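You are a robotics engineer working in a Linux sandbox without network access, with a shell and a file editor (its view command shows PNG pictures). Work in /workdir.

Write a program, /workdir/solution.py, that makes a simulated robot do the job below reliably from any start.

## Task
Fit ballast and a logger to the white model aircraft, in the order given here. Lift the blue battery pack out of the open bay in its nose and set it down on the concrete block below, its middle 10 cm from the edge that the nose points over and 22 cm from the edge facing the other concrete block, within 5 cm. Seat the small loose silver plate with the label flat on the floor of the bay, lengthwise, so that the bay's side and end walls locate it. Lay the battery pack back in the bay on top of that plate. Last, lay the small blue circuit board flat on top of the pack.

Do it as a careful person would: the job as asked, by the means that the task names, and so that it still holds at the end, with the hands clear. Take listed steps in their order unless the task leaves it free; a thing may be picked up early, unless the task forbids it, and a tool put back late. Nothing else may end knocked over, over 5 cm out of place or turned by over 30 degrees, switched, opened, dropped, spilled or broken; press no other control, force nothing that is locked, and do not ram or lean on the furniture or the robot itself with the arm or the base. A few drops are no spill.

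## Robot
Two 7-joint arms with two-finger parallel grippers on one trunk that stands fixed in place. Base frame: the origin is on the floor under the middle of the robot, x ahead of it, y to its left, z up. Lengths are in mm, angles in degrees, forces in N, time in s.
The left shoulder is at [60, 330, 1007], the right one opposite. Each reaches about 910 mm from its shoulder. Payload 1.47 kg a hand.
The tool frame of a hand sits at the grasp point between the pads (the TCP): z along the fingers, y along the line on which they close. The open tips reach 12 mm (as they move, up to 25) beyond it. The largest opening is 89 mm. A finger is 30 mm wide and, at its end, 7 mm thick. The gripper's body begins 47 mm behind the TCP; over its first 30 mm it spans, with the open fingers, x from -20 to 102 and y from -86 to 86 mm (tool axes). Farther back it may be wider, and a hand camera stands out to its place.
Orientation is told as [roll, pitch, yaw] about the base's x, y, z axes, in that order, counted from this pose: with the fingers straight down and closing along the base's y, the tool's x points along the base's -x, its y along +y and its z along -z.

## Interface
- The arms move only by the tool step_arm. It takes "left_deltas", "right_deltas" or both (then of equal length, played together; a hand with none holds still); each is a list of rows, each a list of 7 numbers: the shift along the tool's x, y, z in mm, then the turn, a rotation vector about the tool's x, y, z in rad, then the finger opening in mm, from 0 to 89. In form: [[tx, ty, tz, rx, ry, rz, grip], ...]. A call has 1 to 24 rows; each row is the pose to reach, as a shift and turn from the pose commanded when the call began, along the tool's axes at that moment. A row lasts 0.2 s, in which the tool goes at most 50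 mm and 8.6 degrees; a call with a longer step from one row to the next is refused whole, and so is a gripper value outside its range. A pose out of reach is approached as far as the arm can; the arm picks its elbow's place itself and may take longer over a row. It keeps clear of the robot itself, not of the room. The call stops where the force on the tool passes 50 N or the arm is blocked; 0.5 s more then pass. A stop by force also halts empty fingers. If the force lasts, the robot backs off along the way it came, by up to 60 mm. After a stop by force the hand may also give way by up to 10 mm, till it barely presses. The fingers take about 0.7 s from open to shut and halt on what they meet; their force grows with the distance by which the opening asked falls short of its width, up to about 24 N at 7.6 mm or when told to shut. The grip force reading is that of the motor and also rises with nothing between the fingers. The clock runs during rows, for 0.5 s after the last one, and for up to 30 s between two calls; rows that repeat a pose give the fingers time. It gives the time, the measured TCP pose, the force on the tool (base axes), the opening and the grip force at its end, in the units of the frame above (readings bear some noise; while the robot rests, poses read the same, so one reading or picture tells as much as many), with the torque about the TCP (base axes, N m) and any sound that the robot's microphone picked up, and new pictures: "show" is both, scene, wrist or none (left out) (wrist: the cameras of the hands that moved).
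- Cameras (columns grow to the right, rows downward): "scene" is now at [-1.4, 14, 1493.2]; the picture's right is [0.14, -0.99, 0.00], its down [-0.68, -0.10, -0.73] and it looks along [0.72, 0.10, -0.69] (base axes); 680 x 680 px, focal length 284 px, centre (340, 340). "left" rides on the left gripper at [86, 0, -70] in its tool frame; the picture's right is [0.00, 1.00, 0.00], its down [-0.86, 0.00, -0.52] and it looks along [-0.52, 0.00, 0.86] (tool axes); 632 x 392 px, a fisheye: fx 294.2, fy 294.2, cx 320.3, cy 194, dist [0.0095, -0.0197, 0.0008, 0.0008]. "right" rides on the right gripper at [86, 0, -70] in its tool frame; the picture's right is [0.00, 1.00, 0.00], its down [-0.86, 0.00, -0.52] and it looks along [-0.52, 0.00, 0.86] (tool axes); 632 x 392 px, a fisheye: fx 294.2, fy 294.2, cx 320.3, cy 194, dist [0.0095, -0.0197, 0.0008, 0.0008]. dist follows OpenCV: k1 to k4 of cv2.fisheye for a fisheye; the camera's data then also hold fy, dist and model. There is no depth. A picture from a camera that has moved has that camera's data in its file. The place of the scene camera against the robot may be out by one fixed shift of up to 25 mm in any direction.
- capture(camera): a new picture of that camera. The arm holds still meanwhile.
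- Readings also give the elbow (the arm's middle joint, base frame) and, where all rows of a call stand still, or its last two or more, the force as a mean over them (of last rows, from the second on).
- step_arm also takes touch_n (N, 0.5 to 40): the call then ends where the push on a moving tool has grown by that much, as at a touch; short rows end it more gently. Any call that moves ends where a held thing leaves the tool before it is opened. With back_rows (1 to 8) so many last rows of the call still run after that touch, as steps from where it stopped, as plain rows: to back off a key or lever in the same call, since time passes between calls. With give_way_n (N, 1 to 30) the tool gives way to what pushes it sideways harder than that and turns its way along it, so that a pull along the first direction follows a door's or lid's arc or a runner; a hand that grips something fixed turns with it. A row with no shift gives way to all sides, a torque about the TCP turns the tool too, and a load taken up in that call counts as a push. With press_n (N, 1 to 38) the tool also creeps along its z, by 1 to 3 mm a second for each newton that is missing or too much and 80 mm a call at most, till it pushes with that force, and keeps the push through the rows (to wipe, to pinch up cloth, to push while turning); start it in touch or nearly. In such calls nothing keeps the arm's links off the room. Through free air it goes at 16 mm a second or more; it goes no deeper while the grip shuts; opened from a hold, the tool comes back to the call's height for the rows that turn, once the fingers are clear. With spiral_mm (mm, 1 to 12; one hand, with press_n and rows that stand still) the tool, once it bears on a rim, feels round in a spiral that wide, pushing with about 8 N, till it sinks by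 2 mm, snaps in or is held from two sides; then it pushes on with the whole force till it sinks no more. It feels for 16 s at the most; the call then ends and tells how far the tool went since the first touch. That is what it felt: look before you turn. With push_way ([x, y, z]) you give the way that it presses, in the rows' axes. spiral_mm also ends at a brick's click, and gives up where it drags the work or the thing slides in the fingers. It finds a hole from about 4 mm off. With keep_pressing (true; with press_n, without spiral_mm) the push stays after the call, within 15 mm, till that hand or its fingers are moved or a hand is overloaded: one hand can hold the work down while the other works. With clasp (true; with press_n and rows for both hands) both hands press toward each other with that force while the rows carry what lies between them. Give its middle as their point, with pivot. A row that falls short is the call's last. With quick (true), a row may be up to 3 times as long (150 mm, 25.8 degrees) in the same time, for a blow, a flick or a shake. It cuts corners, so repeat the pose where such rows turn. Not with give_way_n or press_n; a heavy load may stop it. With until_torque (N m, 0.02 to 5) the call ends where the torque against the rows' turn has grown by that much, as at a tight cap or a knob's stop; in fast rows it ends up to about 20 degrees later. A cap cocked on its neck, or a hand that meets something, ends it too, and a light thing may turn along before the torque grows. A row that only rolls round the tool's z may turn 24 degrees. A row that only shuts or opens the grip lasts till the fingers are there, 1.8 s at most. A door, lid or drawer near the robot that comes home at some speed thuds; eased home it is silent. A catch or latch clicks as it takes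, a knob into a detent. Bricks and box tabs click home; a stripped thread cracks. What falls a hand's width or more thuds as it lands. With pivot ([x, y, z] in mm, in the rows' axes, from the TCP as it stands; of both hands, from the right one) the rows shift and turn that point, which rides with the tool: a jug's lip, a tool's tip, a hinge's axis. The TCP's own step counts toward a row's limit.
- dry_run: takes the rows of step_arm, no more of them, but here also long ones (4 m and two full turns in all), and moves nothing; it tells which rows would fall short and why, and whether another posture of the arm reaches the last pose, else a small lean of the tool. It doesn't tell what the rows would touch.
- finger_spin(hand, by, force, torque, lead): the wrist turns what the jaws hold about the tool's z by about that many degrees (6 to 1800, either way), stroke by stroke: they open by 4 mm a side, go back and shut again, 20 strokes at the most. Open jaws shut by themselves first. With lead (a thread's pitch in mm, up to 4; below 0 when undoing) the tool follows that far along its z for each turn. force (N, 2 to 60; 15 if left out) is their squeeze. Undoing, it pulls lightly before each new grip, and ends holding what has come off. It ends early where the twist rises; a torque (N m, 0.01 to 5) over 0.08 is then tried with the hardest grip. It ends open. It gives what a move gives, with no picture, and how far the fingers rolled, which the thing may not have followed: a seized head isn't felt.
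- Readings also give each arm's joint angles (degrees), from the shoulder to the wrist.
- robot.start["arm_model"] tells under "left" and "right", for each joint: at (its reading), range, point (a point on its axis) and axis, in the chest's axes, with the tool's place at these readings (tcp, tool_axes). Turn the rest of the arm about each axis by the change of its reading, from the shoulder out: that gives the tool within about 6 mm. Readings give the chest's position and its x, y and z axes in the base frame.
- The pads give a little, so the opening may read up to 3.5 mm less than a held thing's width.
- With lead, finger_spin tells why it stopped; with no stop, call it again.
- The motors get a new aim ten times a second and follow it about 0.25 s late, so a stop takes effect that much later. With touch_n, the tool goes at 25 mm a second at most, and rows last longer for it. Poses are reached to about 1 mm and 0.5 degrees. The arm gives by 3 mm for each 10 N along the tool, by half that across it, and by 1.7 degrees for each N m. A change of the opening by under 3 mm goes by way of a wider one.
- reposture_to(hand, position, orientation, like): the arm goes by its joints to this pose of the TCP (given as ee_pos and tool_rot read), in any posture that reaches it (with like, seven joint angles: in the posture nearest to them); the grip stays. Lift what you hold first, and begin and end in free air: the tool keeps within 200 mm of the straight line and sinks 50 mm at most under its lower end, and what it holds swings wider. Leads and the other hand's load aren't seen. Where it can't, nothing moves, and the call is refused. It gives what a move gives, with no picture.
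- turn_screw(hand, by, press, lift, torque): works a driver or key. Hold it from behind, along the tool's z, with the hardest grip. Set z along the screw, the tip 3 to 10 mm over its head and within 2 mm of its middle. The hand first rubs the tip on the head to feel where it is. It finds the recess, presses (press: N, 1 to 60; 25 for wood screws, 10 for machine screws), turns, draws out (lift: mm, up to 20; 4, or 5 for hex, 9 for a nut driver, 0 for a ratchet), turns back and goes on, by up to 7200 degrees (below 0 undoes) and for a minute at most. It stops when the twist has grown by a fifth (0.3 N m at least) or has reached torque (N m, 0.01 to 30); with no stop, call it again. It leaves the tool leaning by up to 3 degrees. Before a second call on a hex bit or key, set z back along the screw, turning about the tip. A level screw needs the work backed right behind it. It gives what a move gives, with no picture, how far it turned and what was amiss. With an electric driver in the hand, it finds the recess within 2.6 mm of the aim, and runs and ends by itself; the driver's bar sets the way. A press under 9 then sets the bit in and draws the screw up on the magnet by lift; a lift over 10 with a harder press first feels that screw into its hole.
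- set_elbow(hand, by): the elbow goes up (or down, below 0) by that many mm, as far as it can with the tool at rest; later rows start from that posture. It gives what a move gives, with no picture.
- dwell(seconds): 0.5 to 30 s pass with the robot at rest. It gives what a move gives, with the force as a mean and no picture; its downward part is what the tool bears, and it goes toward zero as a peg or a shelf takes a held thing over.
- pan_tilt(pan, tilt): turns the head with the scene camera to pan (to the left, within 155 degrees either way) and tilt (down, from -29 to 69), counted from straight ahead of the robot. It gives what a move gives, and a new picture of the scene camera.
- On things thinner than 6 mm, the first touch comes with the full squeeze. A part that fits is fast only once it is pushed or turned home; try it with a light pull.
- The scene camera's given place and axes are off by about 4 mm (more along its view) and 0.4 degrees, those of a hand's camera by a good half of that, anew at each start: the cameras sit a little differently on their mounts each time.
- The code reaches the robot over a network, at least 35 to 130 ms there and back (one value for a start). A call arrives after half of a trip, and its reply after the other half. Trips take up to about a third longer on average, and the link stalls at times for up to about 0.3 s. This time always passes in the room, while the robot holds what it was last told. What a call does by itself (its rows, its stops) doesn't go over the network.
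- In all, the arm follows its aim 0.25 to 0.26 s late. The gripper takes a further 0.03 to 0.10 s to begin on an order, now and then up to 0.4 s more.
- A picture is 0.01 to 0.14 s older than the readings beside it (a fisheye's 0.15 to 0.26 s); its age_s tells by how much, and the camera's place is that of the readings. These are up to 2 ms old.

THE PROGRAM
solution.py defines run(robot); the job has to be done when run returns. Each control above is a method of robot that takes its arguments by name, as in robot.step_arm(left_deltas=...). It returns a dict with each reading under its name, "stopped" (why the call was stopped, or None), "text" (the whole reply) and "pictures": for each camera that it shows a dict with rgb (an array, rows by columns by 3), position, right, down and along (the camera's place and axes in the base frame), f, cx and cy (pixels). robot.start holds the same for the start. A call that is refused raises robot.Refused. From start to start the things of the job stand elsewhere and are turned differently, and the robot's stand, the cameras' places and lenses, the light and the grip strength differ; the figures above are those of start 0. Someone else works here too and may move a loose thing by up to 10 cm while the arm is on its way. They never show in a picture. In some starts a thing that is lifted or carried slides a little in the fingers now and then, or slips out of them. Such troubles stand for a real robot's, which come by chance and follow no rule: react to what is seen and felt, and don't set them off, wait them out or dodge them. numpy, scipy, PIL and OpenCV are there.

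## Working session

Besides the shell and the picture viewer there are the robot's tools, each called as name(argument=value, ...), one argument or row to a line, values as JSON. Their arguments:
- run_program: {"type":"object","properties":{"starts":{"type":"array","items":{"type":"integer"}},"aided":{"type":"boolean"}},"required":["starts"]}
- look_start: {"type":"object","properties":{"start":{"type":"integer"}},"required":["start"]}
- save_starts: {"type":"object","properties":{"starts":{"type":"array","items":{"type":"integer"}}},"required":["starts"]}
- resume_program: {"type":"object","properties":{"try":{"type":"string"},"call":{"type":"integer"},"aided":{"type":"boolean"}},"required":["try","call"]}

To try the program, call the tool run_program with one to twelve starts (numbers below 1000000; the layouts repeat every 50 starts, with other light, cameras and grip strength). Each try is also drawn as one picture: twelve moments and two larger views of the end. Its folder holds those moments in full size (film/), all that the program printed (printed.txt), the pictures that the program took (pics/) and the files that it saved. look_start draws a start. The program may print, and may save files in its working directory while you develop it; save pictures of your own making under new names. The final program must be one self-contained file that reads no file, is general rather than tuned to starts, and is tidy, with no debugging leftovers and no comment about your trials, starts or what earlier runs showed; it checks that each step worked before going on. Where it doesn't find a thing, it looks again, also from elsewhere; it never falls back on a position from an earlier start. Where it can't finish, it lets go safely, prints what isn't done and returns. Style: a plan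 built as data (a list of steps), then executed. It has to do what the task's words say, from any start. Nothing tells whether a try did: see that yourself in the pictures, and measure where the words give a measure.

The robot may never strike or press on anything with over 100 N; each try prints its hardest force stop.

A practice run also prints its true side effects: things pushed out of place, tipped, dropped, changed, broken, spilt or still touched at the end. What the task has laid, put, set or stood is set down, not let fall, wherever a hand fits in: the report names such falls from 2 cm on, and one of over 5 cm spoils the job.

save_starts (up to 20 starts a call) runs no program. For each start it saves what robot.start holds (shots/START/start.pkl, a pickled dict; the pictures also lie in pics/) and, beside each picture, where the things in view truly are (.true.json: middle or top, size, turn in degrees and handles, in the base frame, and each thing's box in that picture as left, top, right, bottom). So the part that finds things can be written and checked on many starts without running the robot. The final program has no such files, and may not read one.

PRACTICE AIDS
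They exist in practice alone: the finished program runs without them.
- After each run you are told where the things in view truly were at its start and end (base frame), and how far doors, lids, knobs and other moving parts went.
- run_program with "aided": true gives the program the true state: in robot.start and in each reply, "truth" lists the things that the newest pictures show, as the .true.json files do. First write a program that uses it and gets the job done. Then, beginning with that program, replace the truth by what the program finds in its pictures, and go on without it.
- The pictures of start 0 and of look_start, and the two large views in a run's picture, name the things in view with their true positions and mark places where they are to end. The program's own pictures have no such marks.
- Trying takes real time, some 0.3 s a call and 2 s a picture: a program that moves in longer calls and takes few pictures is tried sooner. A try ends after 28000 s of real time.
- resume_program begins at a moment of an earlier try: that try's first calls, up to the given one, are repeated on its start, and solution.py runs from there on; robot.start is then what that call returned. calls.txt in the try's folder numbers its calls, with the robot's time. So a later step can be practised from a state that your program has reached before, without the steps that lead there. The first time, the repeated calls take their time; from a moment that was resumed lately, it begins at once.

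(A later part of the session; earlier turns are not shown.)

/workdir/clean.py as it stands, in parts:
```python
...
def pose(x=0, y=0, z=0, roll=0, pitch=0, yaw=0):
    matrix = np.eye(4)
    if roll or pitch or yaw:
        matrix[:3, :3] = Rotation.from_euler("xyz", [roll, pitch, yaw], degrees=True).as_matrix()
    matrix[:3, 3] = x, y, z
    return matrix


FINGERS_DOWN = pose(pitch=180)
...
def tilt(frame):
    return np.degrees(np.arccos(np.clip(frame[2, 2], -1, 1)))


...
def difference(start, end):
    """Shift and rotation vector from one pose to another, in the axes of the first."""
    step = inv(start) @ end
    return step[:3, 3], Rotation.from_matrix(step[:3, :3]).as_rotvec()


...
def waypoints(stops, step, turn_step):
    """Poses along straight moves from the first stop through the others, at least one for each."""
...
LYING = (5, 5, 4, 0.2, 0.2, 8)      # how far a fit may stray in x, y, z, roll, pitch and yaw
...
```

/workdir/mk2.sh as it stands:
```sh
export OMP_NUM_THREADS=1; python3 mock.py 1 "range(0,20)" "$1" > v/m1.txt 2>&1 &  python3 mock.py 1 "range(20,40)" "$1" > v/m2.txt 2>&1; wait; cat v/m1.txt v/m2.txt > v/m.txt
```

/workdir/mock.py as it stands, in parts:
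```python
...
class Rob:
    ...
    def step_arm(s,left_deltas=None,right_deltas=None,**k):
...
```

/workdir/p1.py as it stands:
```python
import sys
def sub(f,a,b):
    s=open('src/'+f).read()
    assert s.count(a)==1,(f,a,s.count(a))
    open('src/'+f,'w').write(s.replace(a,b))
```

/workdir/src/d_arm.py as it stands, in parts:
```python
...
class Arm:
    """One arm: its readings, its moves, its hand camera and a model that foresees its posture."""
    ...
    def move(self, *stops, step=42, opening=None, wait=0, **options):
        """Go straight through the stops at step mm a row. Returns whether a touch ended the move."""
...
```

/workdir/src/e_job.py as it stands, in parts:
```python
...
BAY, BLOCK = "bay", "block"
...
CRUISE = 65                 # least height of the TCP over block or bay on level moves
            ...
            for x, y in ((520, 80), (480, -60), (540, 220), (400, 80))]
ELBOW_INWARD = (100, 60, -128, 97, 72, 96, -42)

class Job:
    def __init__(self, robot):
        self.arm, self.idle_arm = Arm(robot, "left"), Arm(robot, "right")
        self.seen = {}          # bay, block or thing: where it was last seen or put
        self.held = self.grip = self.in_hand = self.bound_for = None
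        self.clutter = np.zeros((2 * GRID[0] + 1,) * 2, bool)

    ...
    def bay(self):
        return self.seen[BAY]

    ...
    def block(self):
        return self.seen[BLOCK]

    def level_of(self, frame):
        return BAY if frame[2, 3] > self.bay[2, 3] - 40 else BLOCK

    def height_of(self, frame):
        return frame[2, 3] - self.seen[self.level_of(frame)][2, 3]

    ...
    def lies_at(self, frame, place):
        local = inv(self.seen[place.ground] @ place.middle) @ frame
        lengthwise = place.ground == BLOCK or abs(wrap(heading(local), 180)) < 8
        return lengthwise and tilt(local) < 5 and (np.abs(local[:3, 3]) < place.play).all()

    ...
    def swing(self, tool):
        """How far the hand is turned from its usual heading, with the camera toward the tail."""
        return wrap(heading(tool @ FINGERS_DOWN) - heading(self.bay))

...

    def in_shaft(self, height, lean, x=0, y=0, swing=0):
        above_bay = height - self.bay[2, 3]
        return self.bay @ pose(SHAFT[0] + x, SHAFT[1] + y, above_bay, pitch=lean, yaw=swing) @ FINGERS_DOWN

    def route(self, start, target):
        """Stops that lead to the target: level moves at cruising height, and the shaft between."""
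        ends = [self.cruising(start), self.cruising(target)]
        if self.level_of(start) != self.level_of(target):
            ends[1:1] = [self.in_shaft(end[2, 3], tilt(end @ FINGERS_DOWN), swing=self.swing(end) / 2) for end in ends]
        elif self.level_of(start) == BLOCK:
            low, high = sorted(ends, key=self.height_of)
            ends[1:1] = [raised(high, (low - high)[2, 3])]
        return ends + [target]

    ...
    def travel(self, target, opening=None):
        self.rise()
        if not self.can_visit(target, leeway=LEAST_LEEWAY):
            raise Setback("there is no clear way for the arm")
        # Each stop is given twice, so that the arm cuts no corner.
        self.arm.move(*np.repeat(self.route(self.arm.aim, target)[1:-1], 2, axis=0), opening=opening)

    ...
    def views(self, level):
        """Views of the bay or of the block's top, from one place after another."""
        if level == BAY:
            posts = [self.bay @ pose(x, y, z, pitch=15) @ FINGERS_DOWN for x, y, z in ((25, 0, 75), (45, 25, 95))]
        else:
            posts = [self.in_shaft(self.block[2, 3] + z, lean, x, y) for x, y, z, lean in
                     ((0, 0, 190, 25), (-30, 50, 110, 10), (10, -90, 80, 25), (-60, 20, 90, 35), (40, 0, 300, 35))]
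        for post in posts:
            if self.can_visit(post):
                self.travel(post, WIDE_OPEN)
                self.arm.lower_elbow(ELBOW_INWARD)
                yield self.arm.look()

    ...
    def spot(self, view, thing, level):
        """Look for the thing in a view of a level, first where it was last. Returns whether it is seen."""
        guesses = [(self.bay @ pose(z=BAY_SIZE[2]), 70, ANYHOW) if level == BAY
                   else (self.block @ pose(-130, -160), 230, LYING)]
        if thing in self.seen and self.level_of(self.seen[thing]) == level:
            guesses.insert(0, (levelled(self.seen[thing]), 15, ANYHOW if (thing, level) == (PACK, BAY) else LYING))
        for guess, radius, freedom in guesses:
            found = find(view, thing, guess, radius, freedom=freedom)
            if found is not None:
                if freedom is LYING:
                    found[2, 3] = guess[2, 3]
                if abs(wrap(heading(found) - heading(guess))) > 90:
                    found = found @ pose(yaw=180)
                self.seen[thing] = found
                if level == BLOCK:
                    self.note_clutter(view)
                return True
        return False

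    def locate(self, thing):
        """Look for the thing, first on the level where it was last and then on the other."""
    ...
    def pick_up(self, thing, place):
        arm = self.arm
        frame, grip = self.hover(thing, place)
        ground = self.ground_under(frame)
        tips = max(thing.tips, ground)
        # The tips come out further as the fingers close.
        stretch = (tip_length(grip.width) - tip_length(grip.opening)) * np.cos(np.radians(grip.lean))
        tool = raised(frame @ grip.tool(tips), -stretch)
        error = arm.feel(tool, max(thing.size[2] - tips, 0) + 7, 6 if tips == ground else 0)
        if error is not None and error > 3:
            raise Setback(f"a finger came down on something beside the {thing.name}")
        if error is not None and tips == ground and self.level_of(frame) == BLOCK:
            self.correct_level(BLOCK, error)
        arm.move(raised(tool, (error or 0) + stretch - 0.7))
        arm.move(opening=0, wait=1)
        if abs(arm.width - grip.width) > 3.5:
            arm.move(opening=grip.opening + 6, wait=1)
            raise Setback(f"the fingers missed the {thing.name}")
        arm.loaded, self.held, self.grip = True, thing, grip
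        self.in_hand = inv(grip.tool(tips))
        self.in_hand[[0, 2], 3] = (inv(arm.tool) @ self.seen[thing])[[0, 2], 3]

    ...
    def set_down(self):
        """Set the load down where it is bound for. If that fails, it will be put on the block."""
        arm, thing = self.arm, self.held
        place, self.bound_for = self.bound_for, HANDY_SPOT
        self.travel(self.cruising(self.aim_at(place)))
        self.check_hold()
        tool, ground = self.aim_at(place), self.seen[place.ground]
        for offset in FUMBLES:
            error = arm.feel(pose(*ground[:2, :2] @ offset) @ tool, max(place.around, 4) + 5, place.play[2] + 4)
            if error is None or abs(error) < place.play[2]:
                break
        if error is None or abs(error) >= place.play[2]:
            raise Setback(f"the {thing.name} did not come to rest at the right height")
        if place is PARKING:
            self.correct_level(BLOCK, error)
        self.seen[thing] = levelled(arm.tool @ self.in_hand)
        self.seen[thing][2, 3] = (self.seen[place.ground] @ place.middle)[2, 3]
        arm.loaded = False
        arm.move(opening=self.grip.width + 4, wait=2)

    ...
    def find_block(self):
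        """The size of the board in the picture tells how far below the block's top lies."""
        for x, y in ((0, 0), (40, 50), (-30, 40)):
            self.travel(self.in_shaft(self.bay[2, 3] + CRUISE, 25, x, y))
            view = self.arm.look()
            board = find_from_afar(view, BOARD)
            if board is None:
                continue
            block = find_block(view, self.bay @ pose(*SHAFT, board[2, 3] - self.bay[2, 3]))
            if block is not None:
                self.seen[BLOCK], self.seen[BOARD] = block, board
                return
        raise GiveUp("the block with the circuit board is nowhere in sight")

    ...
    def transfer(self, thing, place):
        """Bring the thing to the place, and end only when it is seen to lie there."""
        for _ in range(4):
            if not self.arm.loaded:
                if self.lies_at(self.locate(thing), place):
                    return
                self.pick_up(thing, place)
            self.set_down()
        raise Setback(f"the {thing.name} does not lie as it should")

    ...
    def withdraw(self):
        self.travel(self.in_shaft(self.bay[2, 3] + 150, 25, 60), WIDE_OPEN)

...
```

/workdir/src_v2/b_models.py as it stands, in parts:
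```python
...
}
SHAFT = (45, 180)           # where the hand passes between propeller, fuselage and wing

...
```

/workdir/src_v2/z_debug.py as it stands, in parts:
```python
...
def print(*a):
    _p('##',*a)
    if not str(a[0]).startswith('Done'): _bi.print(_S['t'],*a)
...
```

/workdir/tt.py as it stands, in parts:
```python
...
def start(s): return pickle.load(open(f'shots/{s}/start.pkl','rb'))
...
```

```bash
cd /workdir; python3 - <<'E'
from p1 import sub
sub('b_models.py','SHAFT = (45, 180)           # where the hand passes between propeller, fuselage and wing',
 'SHAFT = (-30, 160)          # where the hand passes the fuselage, well in over the block')
sub('e_job.py','''    def in_shaft(self, height, lean, x=0, y=0, swing=0):
        above_bay = height - self.bay[2, 3]
        return self.bay @ pose(SHAFT[0] + x, SHAFT[1] + y, above_bay, pitch=lean, yaw=swing) @ FINGERS_DOWN
''','''    def post(self, level, x, y, height, lean=25, swing=0):
        """A pose of the tool at x, y of the bay's frame and at a height over a level, leaning to the nose."""
        z = (self.seen[level] - self.bay)[2, 3] + height
        return self.bay @ pose(x, y, z, pitch=lean) @ pose(yaw=swing) @ FINGERS_DOWN
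''')
sub('e_job.py','''            ends[1:1] = [self.in_shaft(end[2, 3], tilt(end @ FINGERS_DOWN), swing=self.swing(end) / 2) for end in ends]
''','''            ends[1:1] = [self.post(self.level_of(end), *SHAFT, self.height_of(end), swing=self.swing(end) / 2)
                         for end in ends]
''')
sub('e_job.py','''        if level == BAY:
            posts = [self.bay @ pose(x, y, z, pitch=15) @ FINGERS_DOWN for x, y, z in ((25, 0, 75), (45, 25, 95))]
        else:
            posts = [self.in_shaft(self.block[2, 3] + z, lean, x, y) for x, y, z, lean in
                     ((0, 0, 190, 25), (-30, 50, 110, 10), (10, -90, 80, 25), (-60, 20, 90, 35), (40, 0, 300, 35))]
        for post in posts:
''','''        for post in (self.post(level, *numbers) for numbers in VIEWPOINTS[level]):
''')
sub('e_job.py','''ELBOW_INWARD = (''','''VIEWPOINTS = {              # x, y, height and lean
    BAY: ((25, 0, 75, 15), (45, 25, 95, 15)),
    BLOCK: ((45, 180, 190, 25), (15, 230, 110, 10), (55, 90, 80, 25), (-15, 200, 90, 35), (85, 180, 300, 35)),
}
ELBOW_INWARD = (''')
sub('e_job.py','''        for x, y in ((0, 0), (40, 50), (-30, 40)):
            self.travel(self.in_shaft(self.bay[2, 3] + CRUISE, 25, x, y))
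''','''        for x, y in ((45, 180), (85, 230), (15, 220)):
            self.travel(self.post(BAY, x, y, CRUISE))
''')
sub('e_job.py','pose(*SHAFT, board[2, 3]','pose(45, 180, board[2, 3]')
sub('e_job.py','self.in_shaft(self.bay[2, 3] + 150, 25, 60)','self.post(BAY, 105, 180, 150)')
sub('e_job.py','self.held = self.grip = self.in_hand = self.bound_for = None','self.held = self.grip = self.in_hand = self.bound_for = self.let_go_at = None')
sub('e_job.py','''        arm.loaded, self.held, self.grip = True, thing, grip
''','''        arm.loaded, self.held, self.grip, self.let_go_at = True, thing, grip, None
''')
sub('e_job.py','''        arm.loaded = False
        arm.move(opening=self.grip''','''        arm.loaded, self.let_go_at = False, place
        arm.move(opening=self.grip''')
sub('e_job.py','''"""Bring the thing to the place, and end only when it is seen to lie there."""''','''"""Bring the thing to the place; end only when it was set down there and is seen to lie there."""''')
sub('e_job.py','''if self.lies_at(self.locate(thing), place):''','''if self.lies_at(self.locate(thing), place) and self.let_go_at is place:''')
sub('e_job.py','''                if freedom is LYING:
                    found''','''                if freedom is LYING and (found - guess)[2, 3] < 5:
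                    found''')
E
cat > src/z_drop.py <<'E'

# ---- development only: let go on purpose in transit, to practise the recovery
_mv=Arm.move; _D={'n':0,'done':set()}
_sd=Job.set_down
def _sdw(s):
    _D['key']=(s.held.name,id(s.bound_for)); return _sd(s)
Job.set_down=_sdw
def _mvw(s,*stops,**k):
    if s.loaded and len(stops)>3 and abs(stops[0][2,3]-stops[-1][2,3])>200 and _D['key'] not in _D['done']:
        _D['done'].add(_D['key'])
        if 'rng' not in _D: _D['rng']=np.random.default_rng(int(abs(s.robot.start['left_ee_pos'][0]*1000+s.robot.start['left_ee_pos'][2]*10)))
        if _D['rng'].random()<(0.35,0.6,0.5,1)[min(len(_D['done'])-1,3)]:
            path=waypoints([s.aim,*stops],42,8); n=int(_D['rng'].integers(2,min(len(path)-2,21)))
            rows=[[*np.concatenate(difference(s.aim,t)).tolist(),0. if i<n else min(89,s.width+12)] for i,t in enumerate(path[:n+3])]
            s.reading=s.robot.step_arm(left_deltas=rows); s.aim=s.tool
            print('DROP',_D['key'][0],np.round(path[n][:3,3]))
            return _mv(s,wait=6)
    return _mv(s,*stops,**k)
Arm.move=_mvw
E
sh build.sh src/z_drop.py; time sh mk2.sh "[0,1]"; grep -c ok v/m.txt;  grep -E "FAIL|Setb" v/m.txt | cut -c1-220; awk '{print $9}' v/m.txt | sort -n | uniq -c | tr '\n' ';'; grep -o "pl([0-9,-]*)>BAY" v/m.txt | sort | uniq -c
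```

```text
79
FAIL 4 1 [628, 109] j4 58 cl 26 cpu 0.3 ba(0,0,0,3)>PARKIN pl(0,0,0,7)>ACROSS pl(90,0,0,7)>BAY_FL shove[ -99. -128.] ba(0,0,0,7)>ON_PLA [Setback: there is no way to grip the battery pack] [Not done: lay the battery pack 
      2 5;      2 7;      2 10;      2 12;      4 14;      3 15;      4 16;      8 17;      1 18;     11 19;      7 20;     11 21;      4 22;      3 23;      1 24;      6 25;      9 26;     28 pl(270,0,0,7)>BAY
     42 pl(90,0,0,7)>BAY
     10 pl(90,5,0,7)>BAY
real	1m28.612s
user	2m49.054s
sys	0m4.871s
```

run_program(
  starts=[11,13,14,17,18,19,21,23,26,27,28,29],
  aided=true,
)

```text
start 11: the program ran to its end; ended at 220 s after 115 calls; force stops 0; side effects: none; picture: runs/010_start11/film.png
truly, at the start (base frame, mm): battery pack middle [593.0, 74.0, 1005.0], turned -124.0 degrees; concrete block top top [537.0, -14.0, 550.0], turned -135.0 degrees; shim middle [471.0, -93.0, 552.0], turned -48.0 degrees; aircraft battery bay top [593.0, 74.0, 994.0], turned -124.0 degrees; circuit board middle [488.0, -21.0, 554.0], turned 43.0 degrees; aircraft propeller middle [474.0, 163.0, 976.0], turned to -0.0 degrees (shut 0.0, open 360.0)
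truly, at the end (base frame, mm): battery pack middle [592.0, 72.0, 1009.0], turned -124.0 degrees; concrete block top top [537.0, -14.0, 550.0], turned -135.0 degrees; aircraft battery bay top [593.0, 74.0, 994.0], turned -124.0 degrees; circuit board middle [593.0, 73.0, 1025.0], turned -34.0 degrees; aircraft propeller middle [474.0, 163.0, 976.0], turned to -0.0 degrees (shut 0.0, open 360.0); right wing middle [563.0, -396.0, 979.0], turned to 0.0 degrees (shut -5.0, open 5.0)
truly, parts that move: aircraft propeller turns from 0 (shut) to 360 (open) degrees: -0 at the start, -0 to -0 on the way, -0 at the end; right wing turns from -5 (shut) to 5 (open) degrees: 0 at the start, 0 to 0 on the way, 0 at the end; model aircraft slides from -6 (shut) to 6 (open) mm: -0 at the start, -0.2 to -0 on the way, -0.1 at the end; blue cooling blower speed dial turns from 0 (shut) to 100 (open) degrees: 0 at the start, 0 to 0 on the way, 0 at the end
181.6 DROP circuit board [ 5.600e+02 -1.000e+00  1.061e+03]
184.7 Setback: the load slipped out of the fingers

start 13: the program ran to its end; ended at 227 s after 120 calls; force stops 0; side effects: flight pack was dropped, not set down; picture: runs/010_start13/film.png
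truly, at the start (base frame, mm): battery pack middle [663.0, 145.0, 1005.0], turned -124.0 degrees; concrete block top top [608.0, 57.0, 550.0], turned -135.0 degrees; shim middle [511.0, 57.0, 552.0], turned 96.0 degrees; aircraft battery bay top [663.0, 145.0, 994.0], turned -124.0 degrees; circuit board middle [631.0, 4.0, 554.0], turned 106.0 degrees; aircraft propeller middle [544.0, 234.0, 976.0], turned to -0.0 degrees (shut 0.0, open 360.0); right wing middle [634.0, -325.0, 979.0], turned to 0.0 degrees (shut -5.0, open 5.0)
truly, at the end (base frame, mm): battery pack middle [635.0, -26.0, 561.0], turned -127.0 degrees; concrete block top top [608.0, 57.0, 550.0], turned -135.0 degrees; shim middle [671.0, 141.0, 996.0], turned 145.0 degrees; aircraft battery bay top [663.0, 145.0, 994.0], turned -124.0 degrees; circuit board middle [673.0, 43.0, 554.0], turned 130.0 degrees; aircraft propeller middle [544.0, 234.0, 976.0], turned to -0.0 degrees (shut 0.0, open 360.0); right wing middle [634.0, -325.0, 979.0], turned to 0.0 degrees (shut -5.0, open 5.0); right aileron middle [525.0, -622.0, 966.0], turned to -0.1 degrees (shut -20.0, open 20.0)
truly, parts that move: aircraft propeller turns from 0 (shut) to 360 (open) degrees: -0 at the start, -0 to -0 on the way, -0 at the end; right wing turns from -5 (shut) to 5 (open) degrees: 0 at the start, 0 to 0 on the way, 0 at the end; right aileron turns from -20 (shut) to 20 (open) degrees: -0 at the start, -0.1 to -0 on the way, -0.1 at the end; model aircraft slides from -6 (shut) to 6 (open) mm: -0 at the start, -0.2 to -0 on the way, -0 at the end; blue cooling blower speed dial turns from 0 (shut) to 100 (open) degrees: 0 at the start, 0 to 0 on the way, 0 at the end
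43.3 DROP battery pack [598.  -4. 653.]
45.7 Setback: the load slipped out of the fingers
157.8 Setback: the fingers missed the plate
189.4 DROP battery pack [598.  -4. 898.]
191.8 Setback: the load slipped out of the fingers
225.1 Cannot go on: the battery pack is nowhere in sight
227.2 Not done: lay the battery pack on the plate; lay the circuit board on the pack; get the hand clear

start 14: the program ran to its end; ended at 222 s after 119 calls; force stops 0; side effects: none; picture: runs/010_start14/film.png
truly, at the start (base frame, mm): battery pack middle [663.0, 74.0, 1005.0], turned -124.0 degrees; concrete block top top [608.0, -14.0, 550.0], turned -135.0 degrees; shim middle [504.0, -63.0, 552.0], turned -8.0 degrees; aircraft battery bay top [663.0, 74.0, 994.0], turned -124.0 degrees; circuit board middle [576.0, -131.0, 554.0], turned 18.0 degrees; aircraft propeller middle [544.0, 163.0, 976.0], turned to -0.0 degrees (shut 0.0, open 360.0); right wing middle [634.0, -395.0, 979.0], turned to 0.0 degrees (shut -5.0, open 5.0)
truly, at the end (base frame, mm): battery pack middle [662.0, 76.0, 1009.0], turned -125.0 degrees; concrete block top top [608.0, -14.0, 550.0], turned -135.0 degrees; aircraft battery bay top [663.0, 74.0, 994.0], turned -124.0 degrees; circuit board middle [662.0, 78.0, 1025.0], turned 145.0 degrees; aircraft propeller middle [544.0, 163.0, 976.0], turned to -0.0 degrees (shut 0.0, open 360.0); right wing middle [634.0, -395.0, 979.0], turned to 0.0 degrees (shut -5.0, open 5.0)
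truly, parts that move: aircraft propeller turns from 0 (shut) to 360 (open) degrees: -0 at the start, -0 to -0 on the way, -0 at the end; right wing turns from -5 (shut) to 5 (open) degrees: 0 at the start, 0 to 0 on the way, 0 at the end; model aircraft slides from -6 (shut) to 6 (open) mm: -0 at the start, -0.2 to -0 on the way, -0.1 at the end; blue cooling blower speed dial turns from 0 (shut) to 100 (open) degrees: 0 at the start, 0 to 0 on the way, 0 at the end
179.4 DROP circuit board [ 598.  -75. 1059.]
182.2 Setback: the load slipped out of the fingers

start 17: the program ran to its end; ended at 307 s after 155 calls; force stops 0; side effects: none; picture: runs/010_start17/film.png
truly, at the start (base frame, mm): battery pack middle [628.0, 109.0, 1005.0], turned -124.0 degrees; concrete block top top [573.0, 21.0, 550.0], turned -135.0 degrees; shim middle [457.0, -13.0, 552.0], turned 175.0 degrees; aircraft battery bay top [628.0, 109.0, 994.0], turned -124.0 degrees; circuit board middle [515.0, 55.0, 554.0], turned -43.0 degrees; aircraft propeller middle [509.0, 198.0, 976.0], turned to -0.0 degrees (shut 0.0, open 360.0)
truly, at the end (base frame, mm): battery pack middle [627.0, 112.0, 1009.0], turned 56.0 degrees; concrete block top top [573.0, 21.0, 550.0], turned -135.0 degrees; shim middle [632.0, 107.0, 996.0], turned -35.0 degrees; aircraft battery bay top [628.0, 109.0, 994.0], turned -124.0 degrees; circuit board middle [629.0, 110.0, 1025.0], turned -34.0 degrees; aircraft propeller middle [509.0, 198.0, 976.0], turned to -0.0 degrees (shut 0.0, open 360.0); right wing middle [599.0, -360.0, 979.0], turned to 0.0 degrees (shut -5.0, open 5.0); right aileron middle [490.0, -657.0, 966.0], turned to -0.1 degrees (shut -20.0, open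 20.0)
truly, parts that move: aircraft propeller turns from 0 (shut) to 360 (open) degrees: -0 at the start, -0 to -0 on the way, -0 at the end; right wing turns from -5 (shut) to 5 (open) degrees: 0 at the start, 0 to 0 on the way, 0 at the end; right aileron turns from -20 (shut) to 20 (open) degrees: -0 at the start, -0.1 to -0 on the way, -0.1 at the end; model aircraft slides from -6 (shut) to 6 (open) mm: -0 at the start, -0.1 to -0 on the way, -0.1 at the end; blue cooling blower speed dial turns from 0 (shut) to 100 (open) degrees: 0 at the start, 0 to 0 on the way, 0 at the end
46.0 DROP battery pack [604.  39. 613.]
48.7 Setback: the load slipped out of the fingers
142.3 DROP plate [562. -39. 857.]
144.9 Setback: the load slipped out of the fingers
270.6 DROP circuit board [562. -39. 737.]
273.1 Setback: the load slipped out of the fingers

start 18: the program ran to its end; ended at 160 s after 67 calls; force stops 0; side effects: flight pack was dropped, not set down; picture: runs/010_start18/film.png
truly, at the start (base frame, mm): battery pack middle [663.0, 145.0, 1005.0], turned -124.0 degrees; concrete block top top [608.0, 57.0, 550.0], turned -135.0 degrees; shim middle [503.0, 27.0, 552.0], turned -152.0 degrees; aircraft battery bay top [663.0, 145.0, 994.0], turned -124.0 degrees; circuit board middle [594.0, -17.0, 554.0], turned 55.0 degrees; aircraft propeller middle [544.0, 234.0, 976.0], turned to -0.0 degrees (shut 0.0, open 360.0); right wing middle [634.0, -325.0, 979.0], turned to 0.0 degrees (shut -5.0, open 5.0)
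truly, at the end (base frame, mm): battery pack middle [620.0, 21.0, 563.0], turned 57.0 degrees; concrete block top top [608.0, 57.0, 550.0], turned -135.0 degrees; shim middle [503.0, 27.0, 552.0], turned -152.0 degrees; aircraft battery bay top [663.0, 145.0, 995.0], turned -124.0 degrees; circuit board middle [590.0, -27.0, 554.0], turned 31.0 degrees; aircraft propeller middle [544.0, 234.0, 976.0], turned to -0.0 degrees (shut 0.0, open 360.0); right wing middle [634.0, -325.0, 979.0], turned to 0.0 degrees (shut -5.0, open 5.0); right aileron middle [525.0, -622.0, 966.0], turned to -0.0 degrees (shut -20.0, open 20.0)
truly, parts that move: aircraft propeller turns from 0 (shut) to 360 (open) degrees: -0 at the start, -0 to -0 on the way, -0 at the end; right wing turns from -5 (shut) to 5 (open) degrees: 0 at the start, 0 to 0 on the way, 0 at the end; right aileron turns from -20 (shut) to 20 (open) degrees: -0 at the start, -0 to -0 on the way, -0 at the end; model aircraft slides from -6 (shut) to 6 (open) mm: -0 at the start, -0.2 to -0 on the way, 0 at the end; blue cooling blower speed dial turns from 0 (shut) to 100 (open) degrees: 0 at the start, 0 to 0 on the way, 0 at the end
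41.5 DROP battery pack [598.  -4. 734.]
43.9 Setback: the load slipped out of the fingers
63.8 Setback: there is no way to grip the battery pack
75.7 Setback: there is no way to grip the battery pack
86.5 Setback: there is no way to grip the battery pack
97.5 Setback: there is no way to grip the battery pack
108.5 Setback: there is no way to grip the battery pack
120.5 Setback: there is no way to grip the battery pack
131.4 Setback: there is no way to grip the battery pack
142.2 Setback: there is no way to grip the battery pack
153.1 Setback: there is no way to grip the battery pack
160.0 Not done: set the battery pack down on the block; seat the plate on the floor of the bay; lay the battery pack on the plate; lay the circuit board on the pack; get the hand clear

start 19: the program ran to its end; ended at 312 s after 166 calls; force stops 0; side effects: none; picture: runs/010_start19/film.png
truly, at the start (base frame, mm): battery pack middle [593.0, 145.0, 1005.0], turned -124.0 degrees; concrete block top top [537.0, 57.0, 550.0], turned -135.0 degrees; shim middle [445.0, 27.0, 552.0], turned 167.0 degrees; aircraft battery bay top [593.0, 145.0, 994.0], turned -124.0 degrees; circuit board middle [548.0, -18.0, 554.0], turned 11.0 degrees; right wing middle [563.0, -325.0, 979.0], turned to 0.0 degrees (shut -5.0, open 5.0); aircraft propeller middle [474.0, 234.0, 976.0], turned to -0.0 degrees (shut 0.0, open 360.0)
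truly, at the end (base frame, mm): battery pack middle [593.0, 145.0, 1009.0], turned -124.0 degrees; concrete block top top [537.0, 57.0, 550.0], turned -135.0 degrees; shim middle [600.0, 141.0, 996.0], turned 146.0 degrees; aircraft battery bay top [593.0, 145.0, 994.0], turned -124.0 degrees; circuit board middle [590.0, 147.0, 1025.0], turned 146.0 degrees; aircraft propeller middle [474.0, 234.0, 976.0], turned to -0.0 degrees (shut 0.0, open 360.0); right aileron middle [455.0, -622.0, 966.0], turned to -0.1 degrees (shut -20.0, open 20.0); right wing middle [563.0, -325.0, 979.0], turned to 0.0 degrees (shut -5.0, open 5.0)
truly, parts that move: right wing turns from -5 (shut) to 5 (open) degrees: 0 at the start, 0 to 0 on the way, 0 at the end; aircraft propeller turns from 0 (shut) to 360 (open) degrees: -0 at the start, -0 to -0 on the way, -0 at the end; right aileron turns from -20 (shut) to 20 (open) degrees: -0 at the start, -0.1 to -0 on the way, -0.1 at the end; model aircraft slides from -6 (shut) to 6 (open) mm: -0 at the start, -0.2 to -0 on the way, -0.1 at the end; blue cooling blower speed dial turns from 0 (shut) to 100 (open) degrees: 0 at the start, 0 to 0 on the way, 0 at the end
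39.9 Setback: the load slipped out of the fingers
119.0 DROP plate [ 539.   20. 1060.]
121.5 Setback: the load slipped out of the fingers
220.6 DROP battery pack [ 528.   -4. 1060.]
223.7 Setback: the load slipped out of the fingers
276.4 DROP circuit board [540. -21. 616.]
278.7 Setback: the load slipped out of the fingers

start 21: the program ran to its end; ended at 258 s after 141 calls; force stops 0; side effects: none; picture: runs/010_start21/film.png
truly, at the start (base frame, mm): battery pack middle [628.0, 109.0, 1005.0], turned -124.0 degrees; concrete block top top [573.0, 21.0, 550.0], turned -135.0 degrees; shim middle [541.0, -97.0, 552.0], turned 153.0 degrees; aircraft battery bay top [628.0, 109.0, 994.0], turned -124.0 degrees; circuit board middle [502.0, -17.0, 554.0], turned -48.0 degrees; aircraft propeller middle [509.0, 198.0, 976.0], turned to -0.0 degrees (shut 0.0, open 360.0)
truly, at the end (base frame, mm): battery pack middle [627.0, 110.0, 1009.0], turned -124.0 degrees; concrete block top top [573.0, 21.0, 550.0], turned -135.0 degrees; shim middle [635.0, 105.0, 996.0], turned -35.0 degrees; aircraft battery bay top [628.0, 109.0, 994.0], turned -124.0 degrees; circuit board middle [625.0, 110.0, 1025.0], turned -34.0 degrees; aircraft propeller middle [509.0, 198.0, 976.0], turned to -0.0 degrees (shut 0.0, open 360.0); right wing middle [599.0, -360.0, 979.0], turned to 0.0 degrees (shut -5.0, open 5.0); right aileron middle [490.0, -657.0, 966.0], turned to -0.1 degrees (shut -20.0, open 20.0)
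truly, parts that move: aircraft propeller turns from 0 (shut) to 360 (open) degrees: -0 at the start, -0 to -0 on the way, -0 at the end; right wing turns from -5 (shut) to 5 (open) degrees: 0 at the start, 0 to 0 on the way, 0 at the end; right aileron turns from -20 (shut) to 20 (open) degrees: -0 at the start, -0.1 to -0 on the way, -0.1 at the end; model aircraft slides from -6 (shut) to 6 (open) mm: -0 at the start, -0.2 to -0 on the way, -0.1 at the end; blue cooling blower speed dial turns from 0 (shut) to 100 (open) degrees: 0 at the start, 0 to 0 on the way, 0 at the end
100.5 DROP plate [562. -40. 615.]
103.1 Setback: the load slipped out of the fingers
224.4 DROP circuit board [562. -40. 616.]
226.7 Setback: the load slipped out of the fingers

start 23: the program ran to its end; ended at 203 s after 101 calls; force stops 0; side effects: logger board on the floor; picture: runs/010_start23/film.png
truly, at the start (base frame, mm): battery pack middle [593.0, 74.0, 1005.0], turned -124.0 degrees; concrete block top top [537.0, -14.0, 550.0], turned -135.0 degrees; shim middle [445.0, -71.0, 552.0], turned -124.0 degrees; aircraft battery bay top [593.0, 74.0, 994.0], turned -124.0 degrees; circuit board middle [514.0, -102.0, 554.0], turned -155.0 degrees; aircraft propeller middle [474.0, 163.0, 976.0], turned to -0.0 degrees (shut 0.0, open 360.0)
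truly, at the end (base frame, mm): battery pack middle [586.0, 32.0, 561.0], turned 40.0 degrees; concrete block top top [537.0, -14.0, 550.0], turned -135.0 degrees; shim middle [530.0, -91.0, 552.0], turned -142.0 degrees; aircraft battery bay top [593.0, 74.0, 995.0], turned -124.0 degrees; circuit board middle [467.0, -641.0, 4.0], turned -49.0 degrees; aircraft propeller middle [474.0, 163.0, 976.0], turned to -0.0 degrees (shut 0.0, open 360.0); right wing middle [563.0, -395.0, 979.0], turned to 0.0 degrees (shut -5.0, open 5.0)
truly, parts that move: aircraft propeller turns from 0 (shut) to 360 (open) degrees: -0 at the start, -0 to -0 on the way, -0 at the end; right wing turns from -5 (shut) to 5 (open) degrees: 0 at the start, 0 to 0 on the way, 0 at the end; model aircraft slides from -6 (shut) to 6 (open) mm: -0 at the start, -0.2 to -0 on the way, 0 at the end; blue cooling blower speed dial turns from 0 (shut) to 100 (open) degrees: 0 at the start, 0 to 0 on the way, 0 at the end
42.5 DROP battery pack [527. -75. 816.]
44.9 Setback: the load slipped out of the fingers
76.0 Setback: the load slipped out of the fingers
159.0 DROP plate [527. -75. 615.]
161.6 Setback: the load slipped out of the fingers
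164.5 Setback: there is no way to grip the plate
170.3 Setback: there is no way to grip the plate
174.3 Setback: there is no way to grip the plate
178.4 Setback: there is no way to grip the plate
182.4 Setback: there is no way to grip the plate
186.2 Setback: there is no way to grip the plate
190.0 Setback: there is no way to grip the plate
193.8 Setback: there is no way to grip the plate
197.6 Setback: there is no way to grip the plate
203.4 Not done: seat the plate on the floor of the bay; lay the battery pack on the plate; lay the circuit board on the pack; get the hand clear

start 26: the program ran to its end; ended at 221 s after 117 calls; force stops 0; side effects: none; picture: runs/010_start26/film.png
truly, at the start (base frame, mm): battery pack middle [593.0, 74.0, 1005.0], turned -124.0 degrees; concrete block top top [537.0, -14.0, 550.0], turned -135.0 degrees; shim middle [462.0, -21.0, 552.0], turned -66.0 degrees; aircraft battery bay top [593.0, 74.0, 994.0], turned -124.0 degrees; circuit board middle [542.0, -107.0, 554.0], turned 162.0 degrees; aircraft propeller middle [474.0, 163.0, 976.0], turned to -0.0 degrees (shut 0.0, open 360.0); right wing middle [563.0, -396.0, 979.0], turned to 0.0 degrees (shut -5.0, open 5.0)
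truly, at the end (base frame, mm): battery pack middle [585.0, 28.0, 561.0], turned 41.0 degrees; concrete block top top [537.0, -14.0, 550.0], turned -135.0 degrees; shim middle [462.0, -21.0, 552.0], turned -66.0 degrees; aircraft battery bay top [593.0, 74.0, 995.0], turned -124.0 degrees; circuit board middle [542.0, -107.0, 554.0], turned 162.0 degrees; aircraft propeller middle [474.0, 163.0, 976.0], turned to -0.0 degrees (shut 0.0, open 360.0); right wing middle [563.0, -396.0, 979.0], turned to 0.0 degrees (shut -5.0, open 5.0)
truly, parts that move: aircraft propeller turns from 0 (shut) to 360 (open) degrees: -0 at the start, -0 to -0 on the way, -0 at the end; right wing turns from -5 (shut) to 5 (open) degrees: 0 at the start, 0 to 0 on the way, 0 at the end; model aircraft slides from -6 (shut) to 6 (open) mm: -0 at the start, -0.2 to -0 on the way, 0 at the end; blue cooling blower speed dial turns from 0 (shut) to 100 (open) degrees: 0 at the start, 0 to 0 on the way, 0 at the end
41.7 DROP battery pack [527. -75. 695.]
44.0 Setback: the load slipped out of the fingers
95.9 Setback: a finger came down on something beside the plate
108.9 Setback: a finger came down on something beside the plate
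121.9 Setback: a finger came down on something beside the plate
134.8 Setback: a finger came down on something beside the plate
147.8 Setback: a finger came down on something beside the plate
160.9 Setback: a finger came down on something beside the plate
174.0 Setback: a finger came down on something beside the plate
188.2 Setback: a finger came down on something beside the plate
201.1 Setback: a finger came down on something beside the plate
214.1 Setback: a finger came down on something beside the plate
220.8 Not done: seat the plate on the floor of the bay; lay the battery pack on the plate; lay the circuit board on the pack; get the hand clear

start 27: the program ran to its end; ended at 170 s after 92 calls; force stops 0; side effects: none; picture: runs/010_start27/film.png
truly, at the start (base frame, mm): battery pack middle [593.0, 145.0, 1005.0], turned -124.0 degrees; concrete block top top [537.0, 57.0, 550.0], turned -135.0 degrees; shim middle [465.0, 56.0, 552.0], turned 112.0 degrees; aircraft battery bay top [593.0, 145.0, 994.0], turned -124.0 degrees; circuit board middle [566.0, 11.0, 554.0], turned 127.0 degrees; aircraft propeller middle [474.0, 233.0, 976.0], turned to -0.0 degrees (shut 0.0, open 360.0)
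truly, at the end (base frame, mm): battery pack middle [584.0, 100.0, 561.0], turned -139.0 degrees; concrete block top top [537.0, 57.0, 550.0], turned -135.0 degrees; shim middle [544.0, 9.0, 561.0], turned 45.0 degrees; aircraft battery bay top [593.0, 145.0, 995.0], turned -124.0 degrees; circuit board middle [566.0, 11.0, 554.0], turned 127.0 degrees; aircraft propeller middle [474.0, 233.0, 976.0], turned to -0.0 degrees (shut 0.0, open 360.0); right aileron middle [454.0, -622.0, 966.0], turned to -0.0 degrees (shut -20.0, open 20.0); right wing middle [563.0, -325.0, 979.0], turned to 0.0 degrees (shut -5.0, open 5.0)
truly, parts that move: aircraft propeller turns from 0 (shut) to 360 (open) degrees: -0 at the start, -0 to -0 on the way, -0 at the end; right aileron turns from -20 (shut) to 20 (open) degrees: -0 at the start, -0 to -0 on the way, -0 at the end; right wing turns from -5 (shut) to 5 (open) degrees: 0 at the start, 0 to 0 on the way, 0 at the end; model aircraft slides from -6 (shut) to 6 (open) mm: -0 at the start, -0.1 to -0 on the way, 0 at the end; blue cooling blower speed dial turns from 0 (shut) to 100 (open) degrees: 0 at the start, 0 to 0 on the way, 0 at the end
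44.4 Setback: the load slipped out of the fingers
132.9 DROP plate [527.  -4. 615.]
136.3 Setback: the load slipped out of the fingers
140.3 Setback: there is no way to grip the plate
144.8 Setback: there is no way to grip the plate
147.7 Setback: there is no way to grip the plate
150.6 Setback: there is no way to grip the plate
153.4 Setback: there is no way to grip the plate
156.3 Setback: there is no way to grip the plate
159.2 Setback: there is no way to grip the plate
162.2 Setback: there is no way to grip the plate
165.2 Setback: there is no way to grip the plate
170.2 Not done: seat the plate on the floor of the bay; lay the battery pack on the plate; lay the circuit board on the pack; get the hand clear

start 28: the program ran to its end; ended at 229 s after 116 calls; force stops 0; side effects: none; picture: runs/010_start28/film.png
truly, at the start (base frame, mm): battery pack middle [628.0, 109.0, 1005.0], turned -124.0 degrees; concrete block top top [573.0, 21.0, 550.0], turned -135.0 degrees; shim middle [501.0, 46.0, 552.0], turned 91.0 degrees; aircraft battery bay top [628.0, 109.0, 994.0], turned -124.0 degrees; circuit board middle [467.0, -14.0, 554.0], turned 35.0 degrees; aircraft propeller middle [509.0, 198.0, 976.0], turned to -0.0 degrees (shut 0.0, open 360.0)
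truly, at the end (base frame, mm): battery pack middle [627.0, 110.0, 1009.0], turned -124.0 degrees; concrete block top top [573.0, 21.0, 550.0], turned -135.0 degrees; aircraft battery bay top [628.0, 109.0, 994.0], turned -124.0 degrees; circuit board middle [626.0, 113.0, 1025.0], turned -34.0 degrees; aircraft propeller middle [509.0, 198.0, 976.0], turned to -0.0 degrees (shut 0.0, open 360.0); right wing middle [599.0, -360.0, 979.0], turned to 0.0 degrees (shut -5.0, open 5.0); right aileron middle [490.0, -657.0, 966.0], turned to -0.1 degrees (shut -20.0, open 20.0)
truly, parts that move: aircraft propeller turns from 0 (shut) to 360 (open) degrees: -0 at the start, -0 to -0 on the way, -0 at the end; right wing turns from -5 (shut) to 5 (open) degrees: 0 at the start, 0 to 0 on the way, 0 at the end; right aileron turns from -20 (shut) to 20 (open) degrees: -0 at the start, -0.1 to -0 on the way, -0.1 at the end; model aircraft slides from -6 (shut) to 6 (open) mm: -0 at the start, -0.1 to -0 on the way, -0.1 at the end; blue cooling blower speed dial turns from 0 (shut) to 100 (open) degrees: 0 at the start, 0 to 0 on the way, 0 at the end
187.8 DROP circuit board [563. -40. 898.]
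190.2 Setback: the load slipped out of the fingers

start 29: the program ran to its end; ended at 140 s after 77 calls; force stops 0; side effects: none; picture: runs/010_start29/film.png
truly, at the start (base frame, mm): battery pack middle [628.0, 109.0, 1005.0], turned -124.0 degrees; concrete block top top [573.0, 21.0, 550.0], turned -135.0 degrees; shim middle [474.0, 21.0, 552.0], turned 29.0 degrees; aircraft battery bay top [628.0, 109.0, 994.0], turned -124.0 degrees; circuit board middle [556.0, -58.0, 554.0], turned -114.0 degrees; aircraft propeller middle [509.0, 198.0, 976.0], turned to -0.0 degrees (shut 0.0, open 360.0); right wing middle [599.0, -360.0, 979.0], turned to 0.0 degrees (shut -5.0, open 5.0)
truly, at the end (base frame, mm): battery pack middle [620.0, 64.0, 561.0], turned -139.0 degrees; concrete block top top [573.0, 21.0, 550.0], turned -135.0 degrees; shim middle [572.0, -38.0, 561.0], turned -112.0 degrees; aircraft battery bay top [628.0, 109.0, 995.0], turned -124.0 degrees; circuit board middle [556.0, -58.0, 554.0], turned -114.0 degrees; aircraft propeller middle [509.0, 198.0, 976.0], turned to -0.0 degrees (shut 0.0, open 360.0); right wing middle [599.0, -360.0, 979.0], turned to 0.0 degrees (shut -5.0, open 5.0); right aileron middle [490.0, -657.0, 966.0], turned to -0.0 degrees (shut -20.0, open 20.0)
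truly, parts that move: aircraft propeller turns from 0 (shut) to 360 (open) degrees: -0 at the start, -0 to -0 on the way, -0 at the end; right wing turns from -5 (shut) to 5 (open) degrees: 0 at the start, 0 to 0 on the way, 0 at the end; right aileron turns from -20 (shut) to 20 (open) degrees: -0 at the start, -0 to -0 on the way, -0 at the end; model aircraft slides from -6 (shut) to 6 (open) mm: -0 at the start, -0.2 to -0 on the way, 0 at the end; blue cooling blower speed dial turns from 0 (shut) to 100 (open) degrees: 0 at the start, 0 to 0 on the way, 0 at the end
104.8 DROP plate [563. -40. 656.]
107.4 Setback: the load slipped out of the fingers
110.0 Setback: there is no way to grip the plate
114.4 Setback: there is no way to grip the plate
117.3 Setback: there is no way to grip the plate
120.2 Setback: there is no way to grip the plate
123.2 Setback: there is no way to grip the plate
126.1 Setback: there is no way to grip the plate
129.0 Setback: there is no way to grip the plate
131.8 Setback: there is no way to grip the plate
134.7 Setback: there is no way to grip the plate
139.7 Not done: seat the plate on the floor of the bay; lay the battery pack on the plate; lay the circuit board on the pack; get the hand clear
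```

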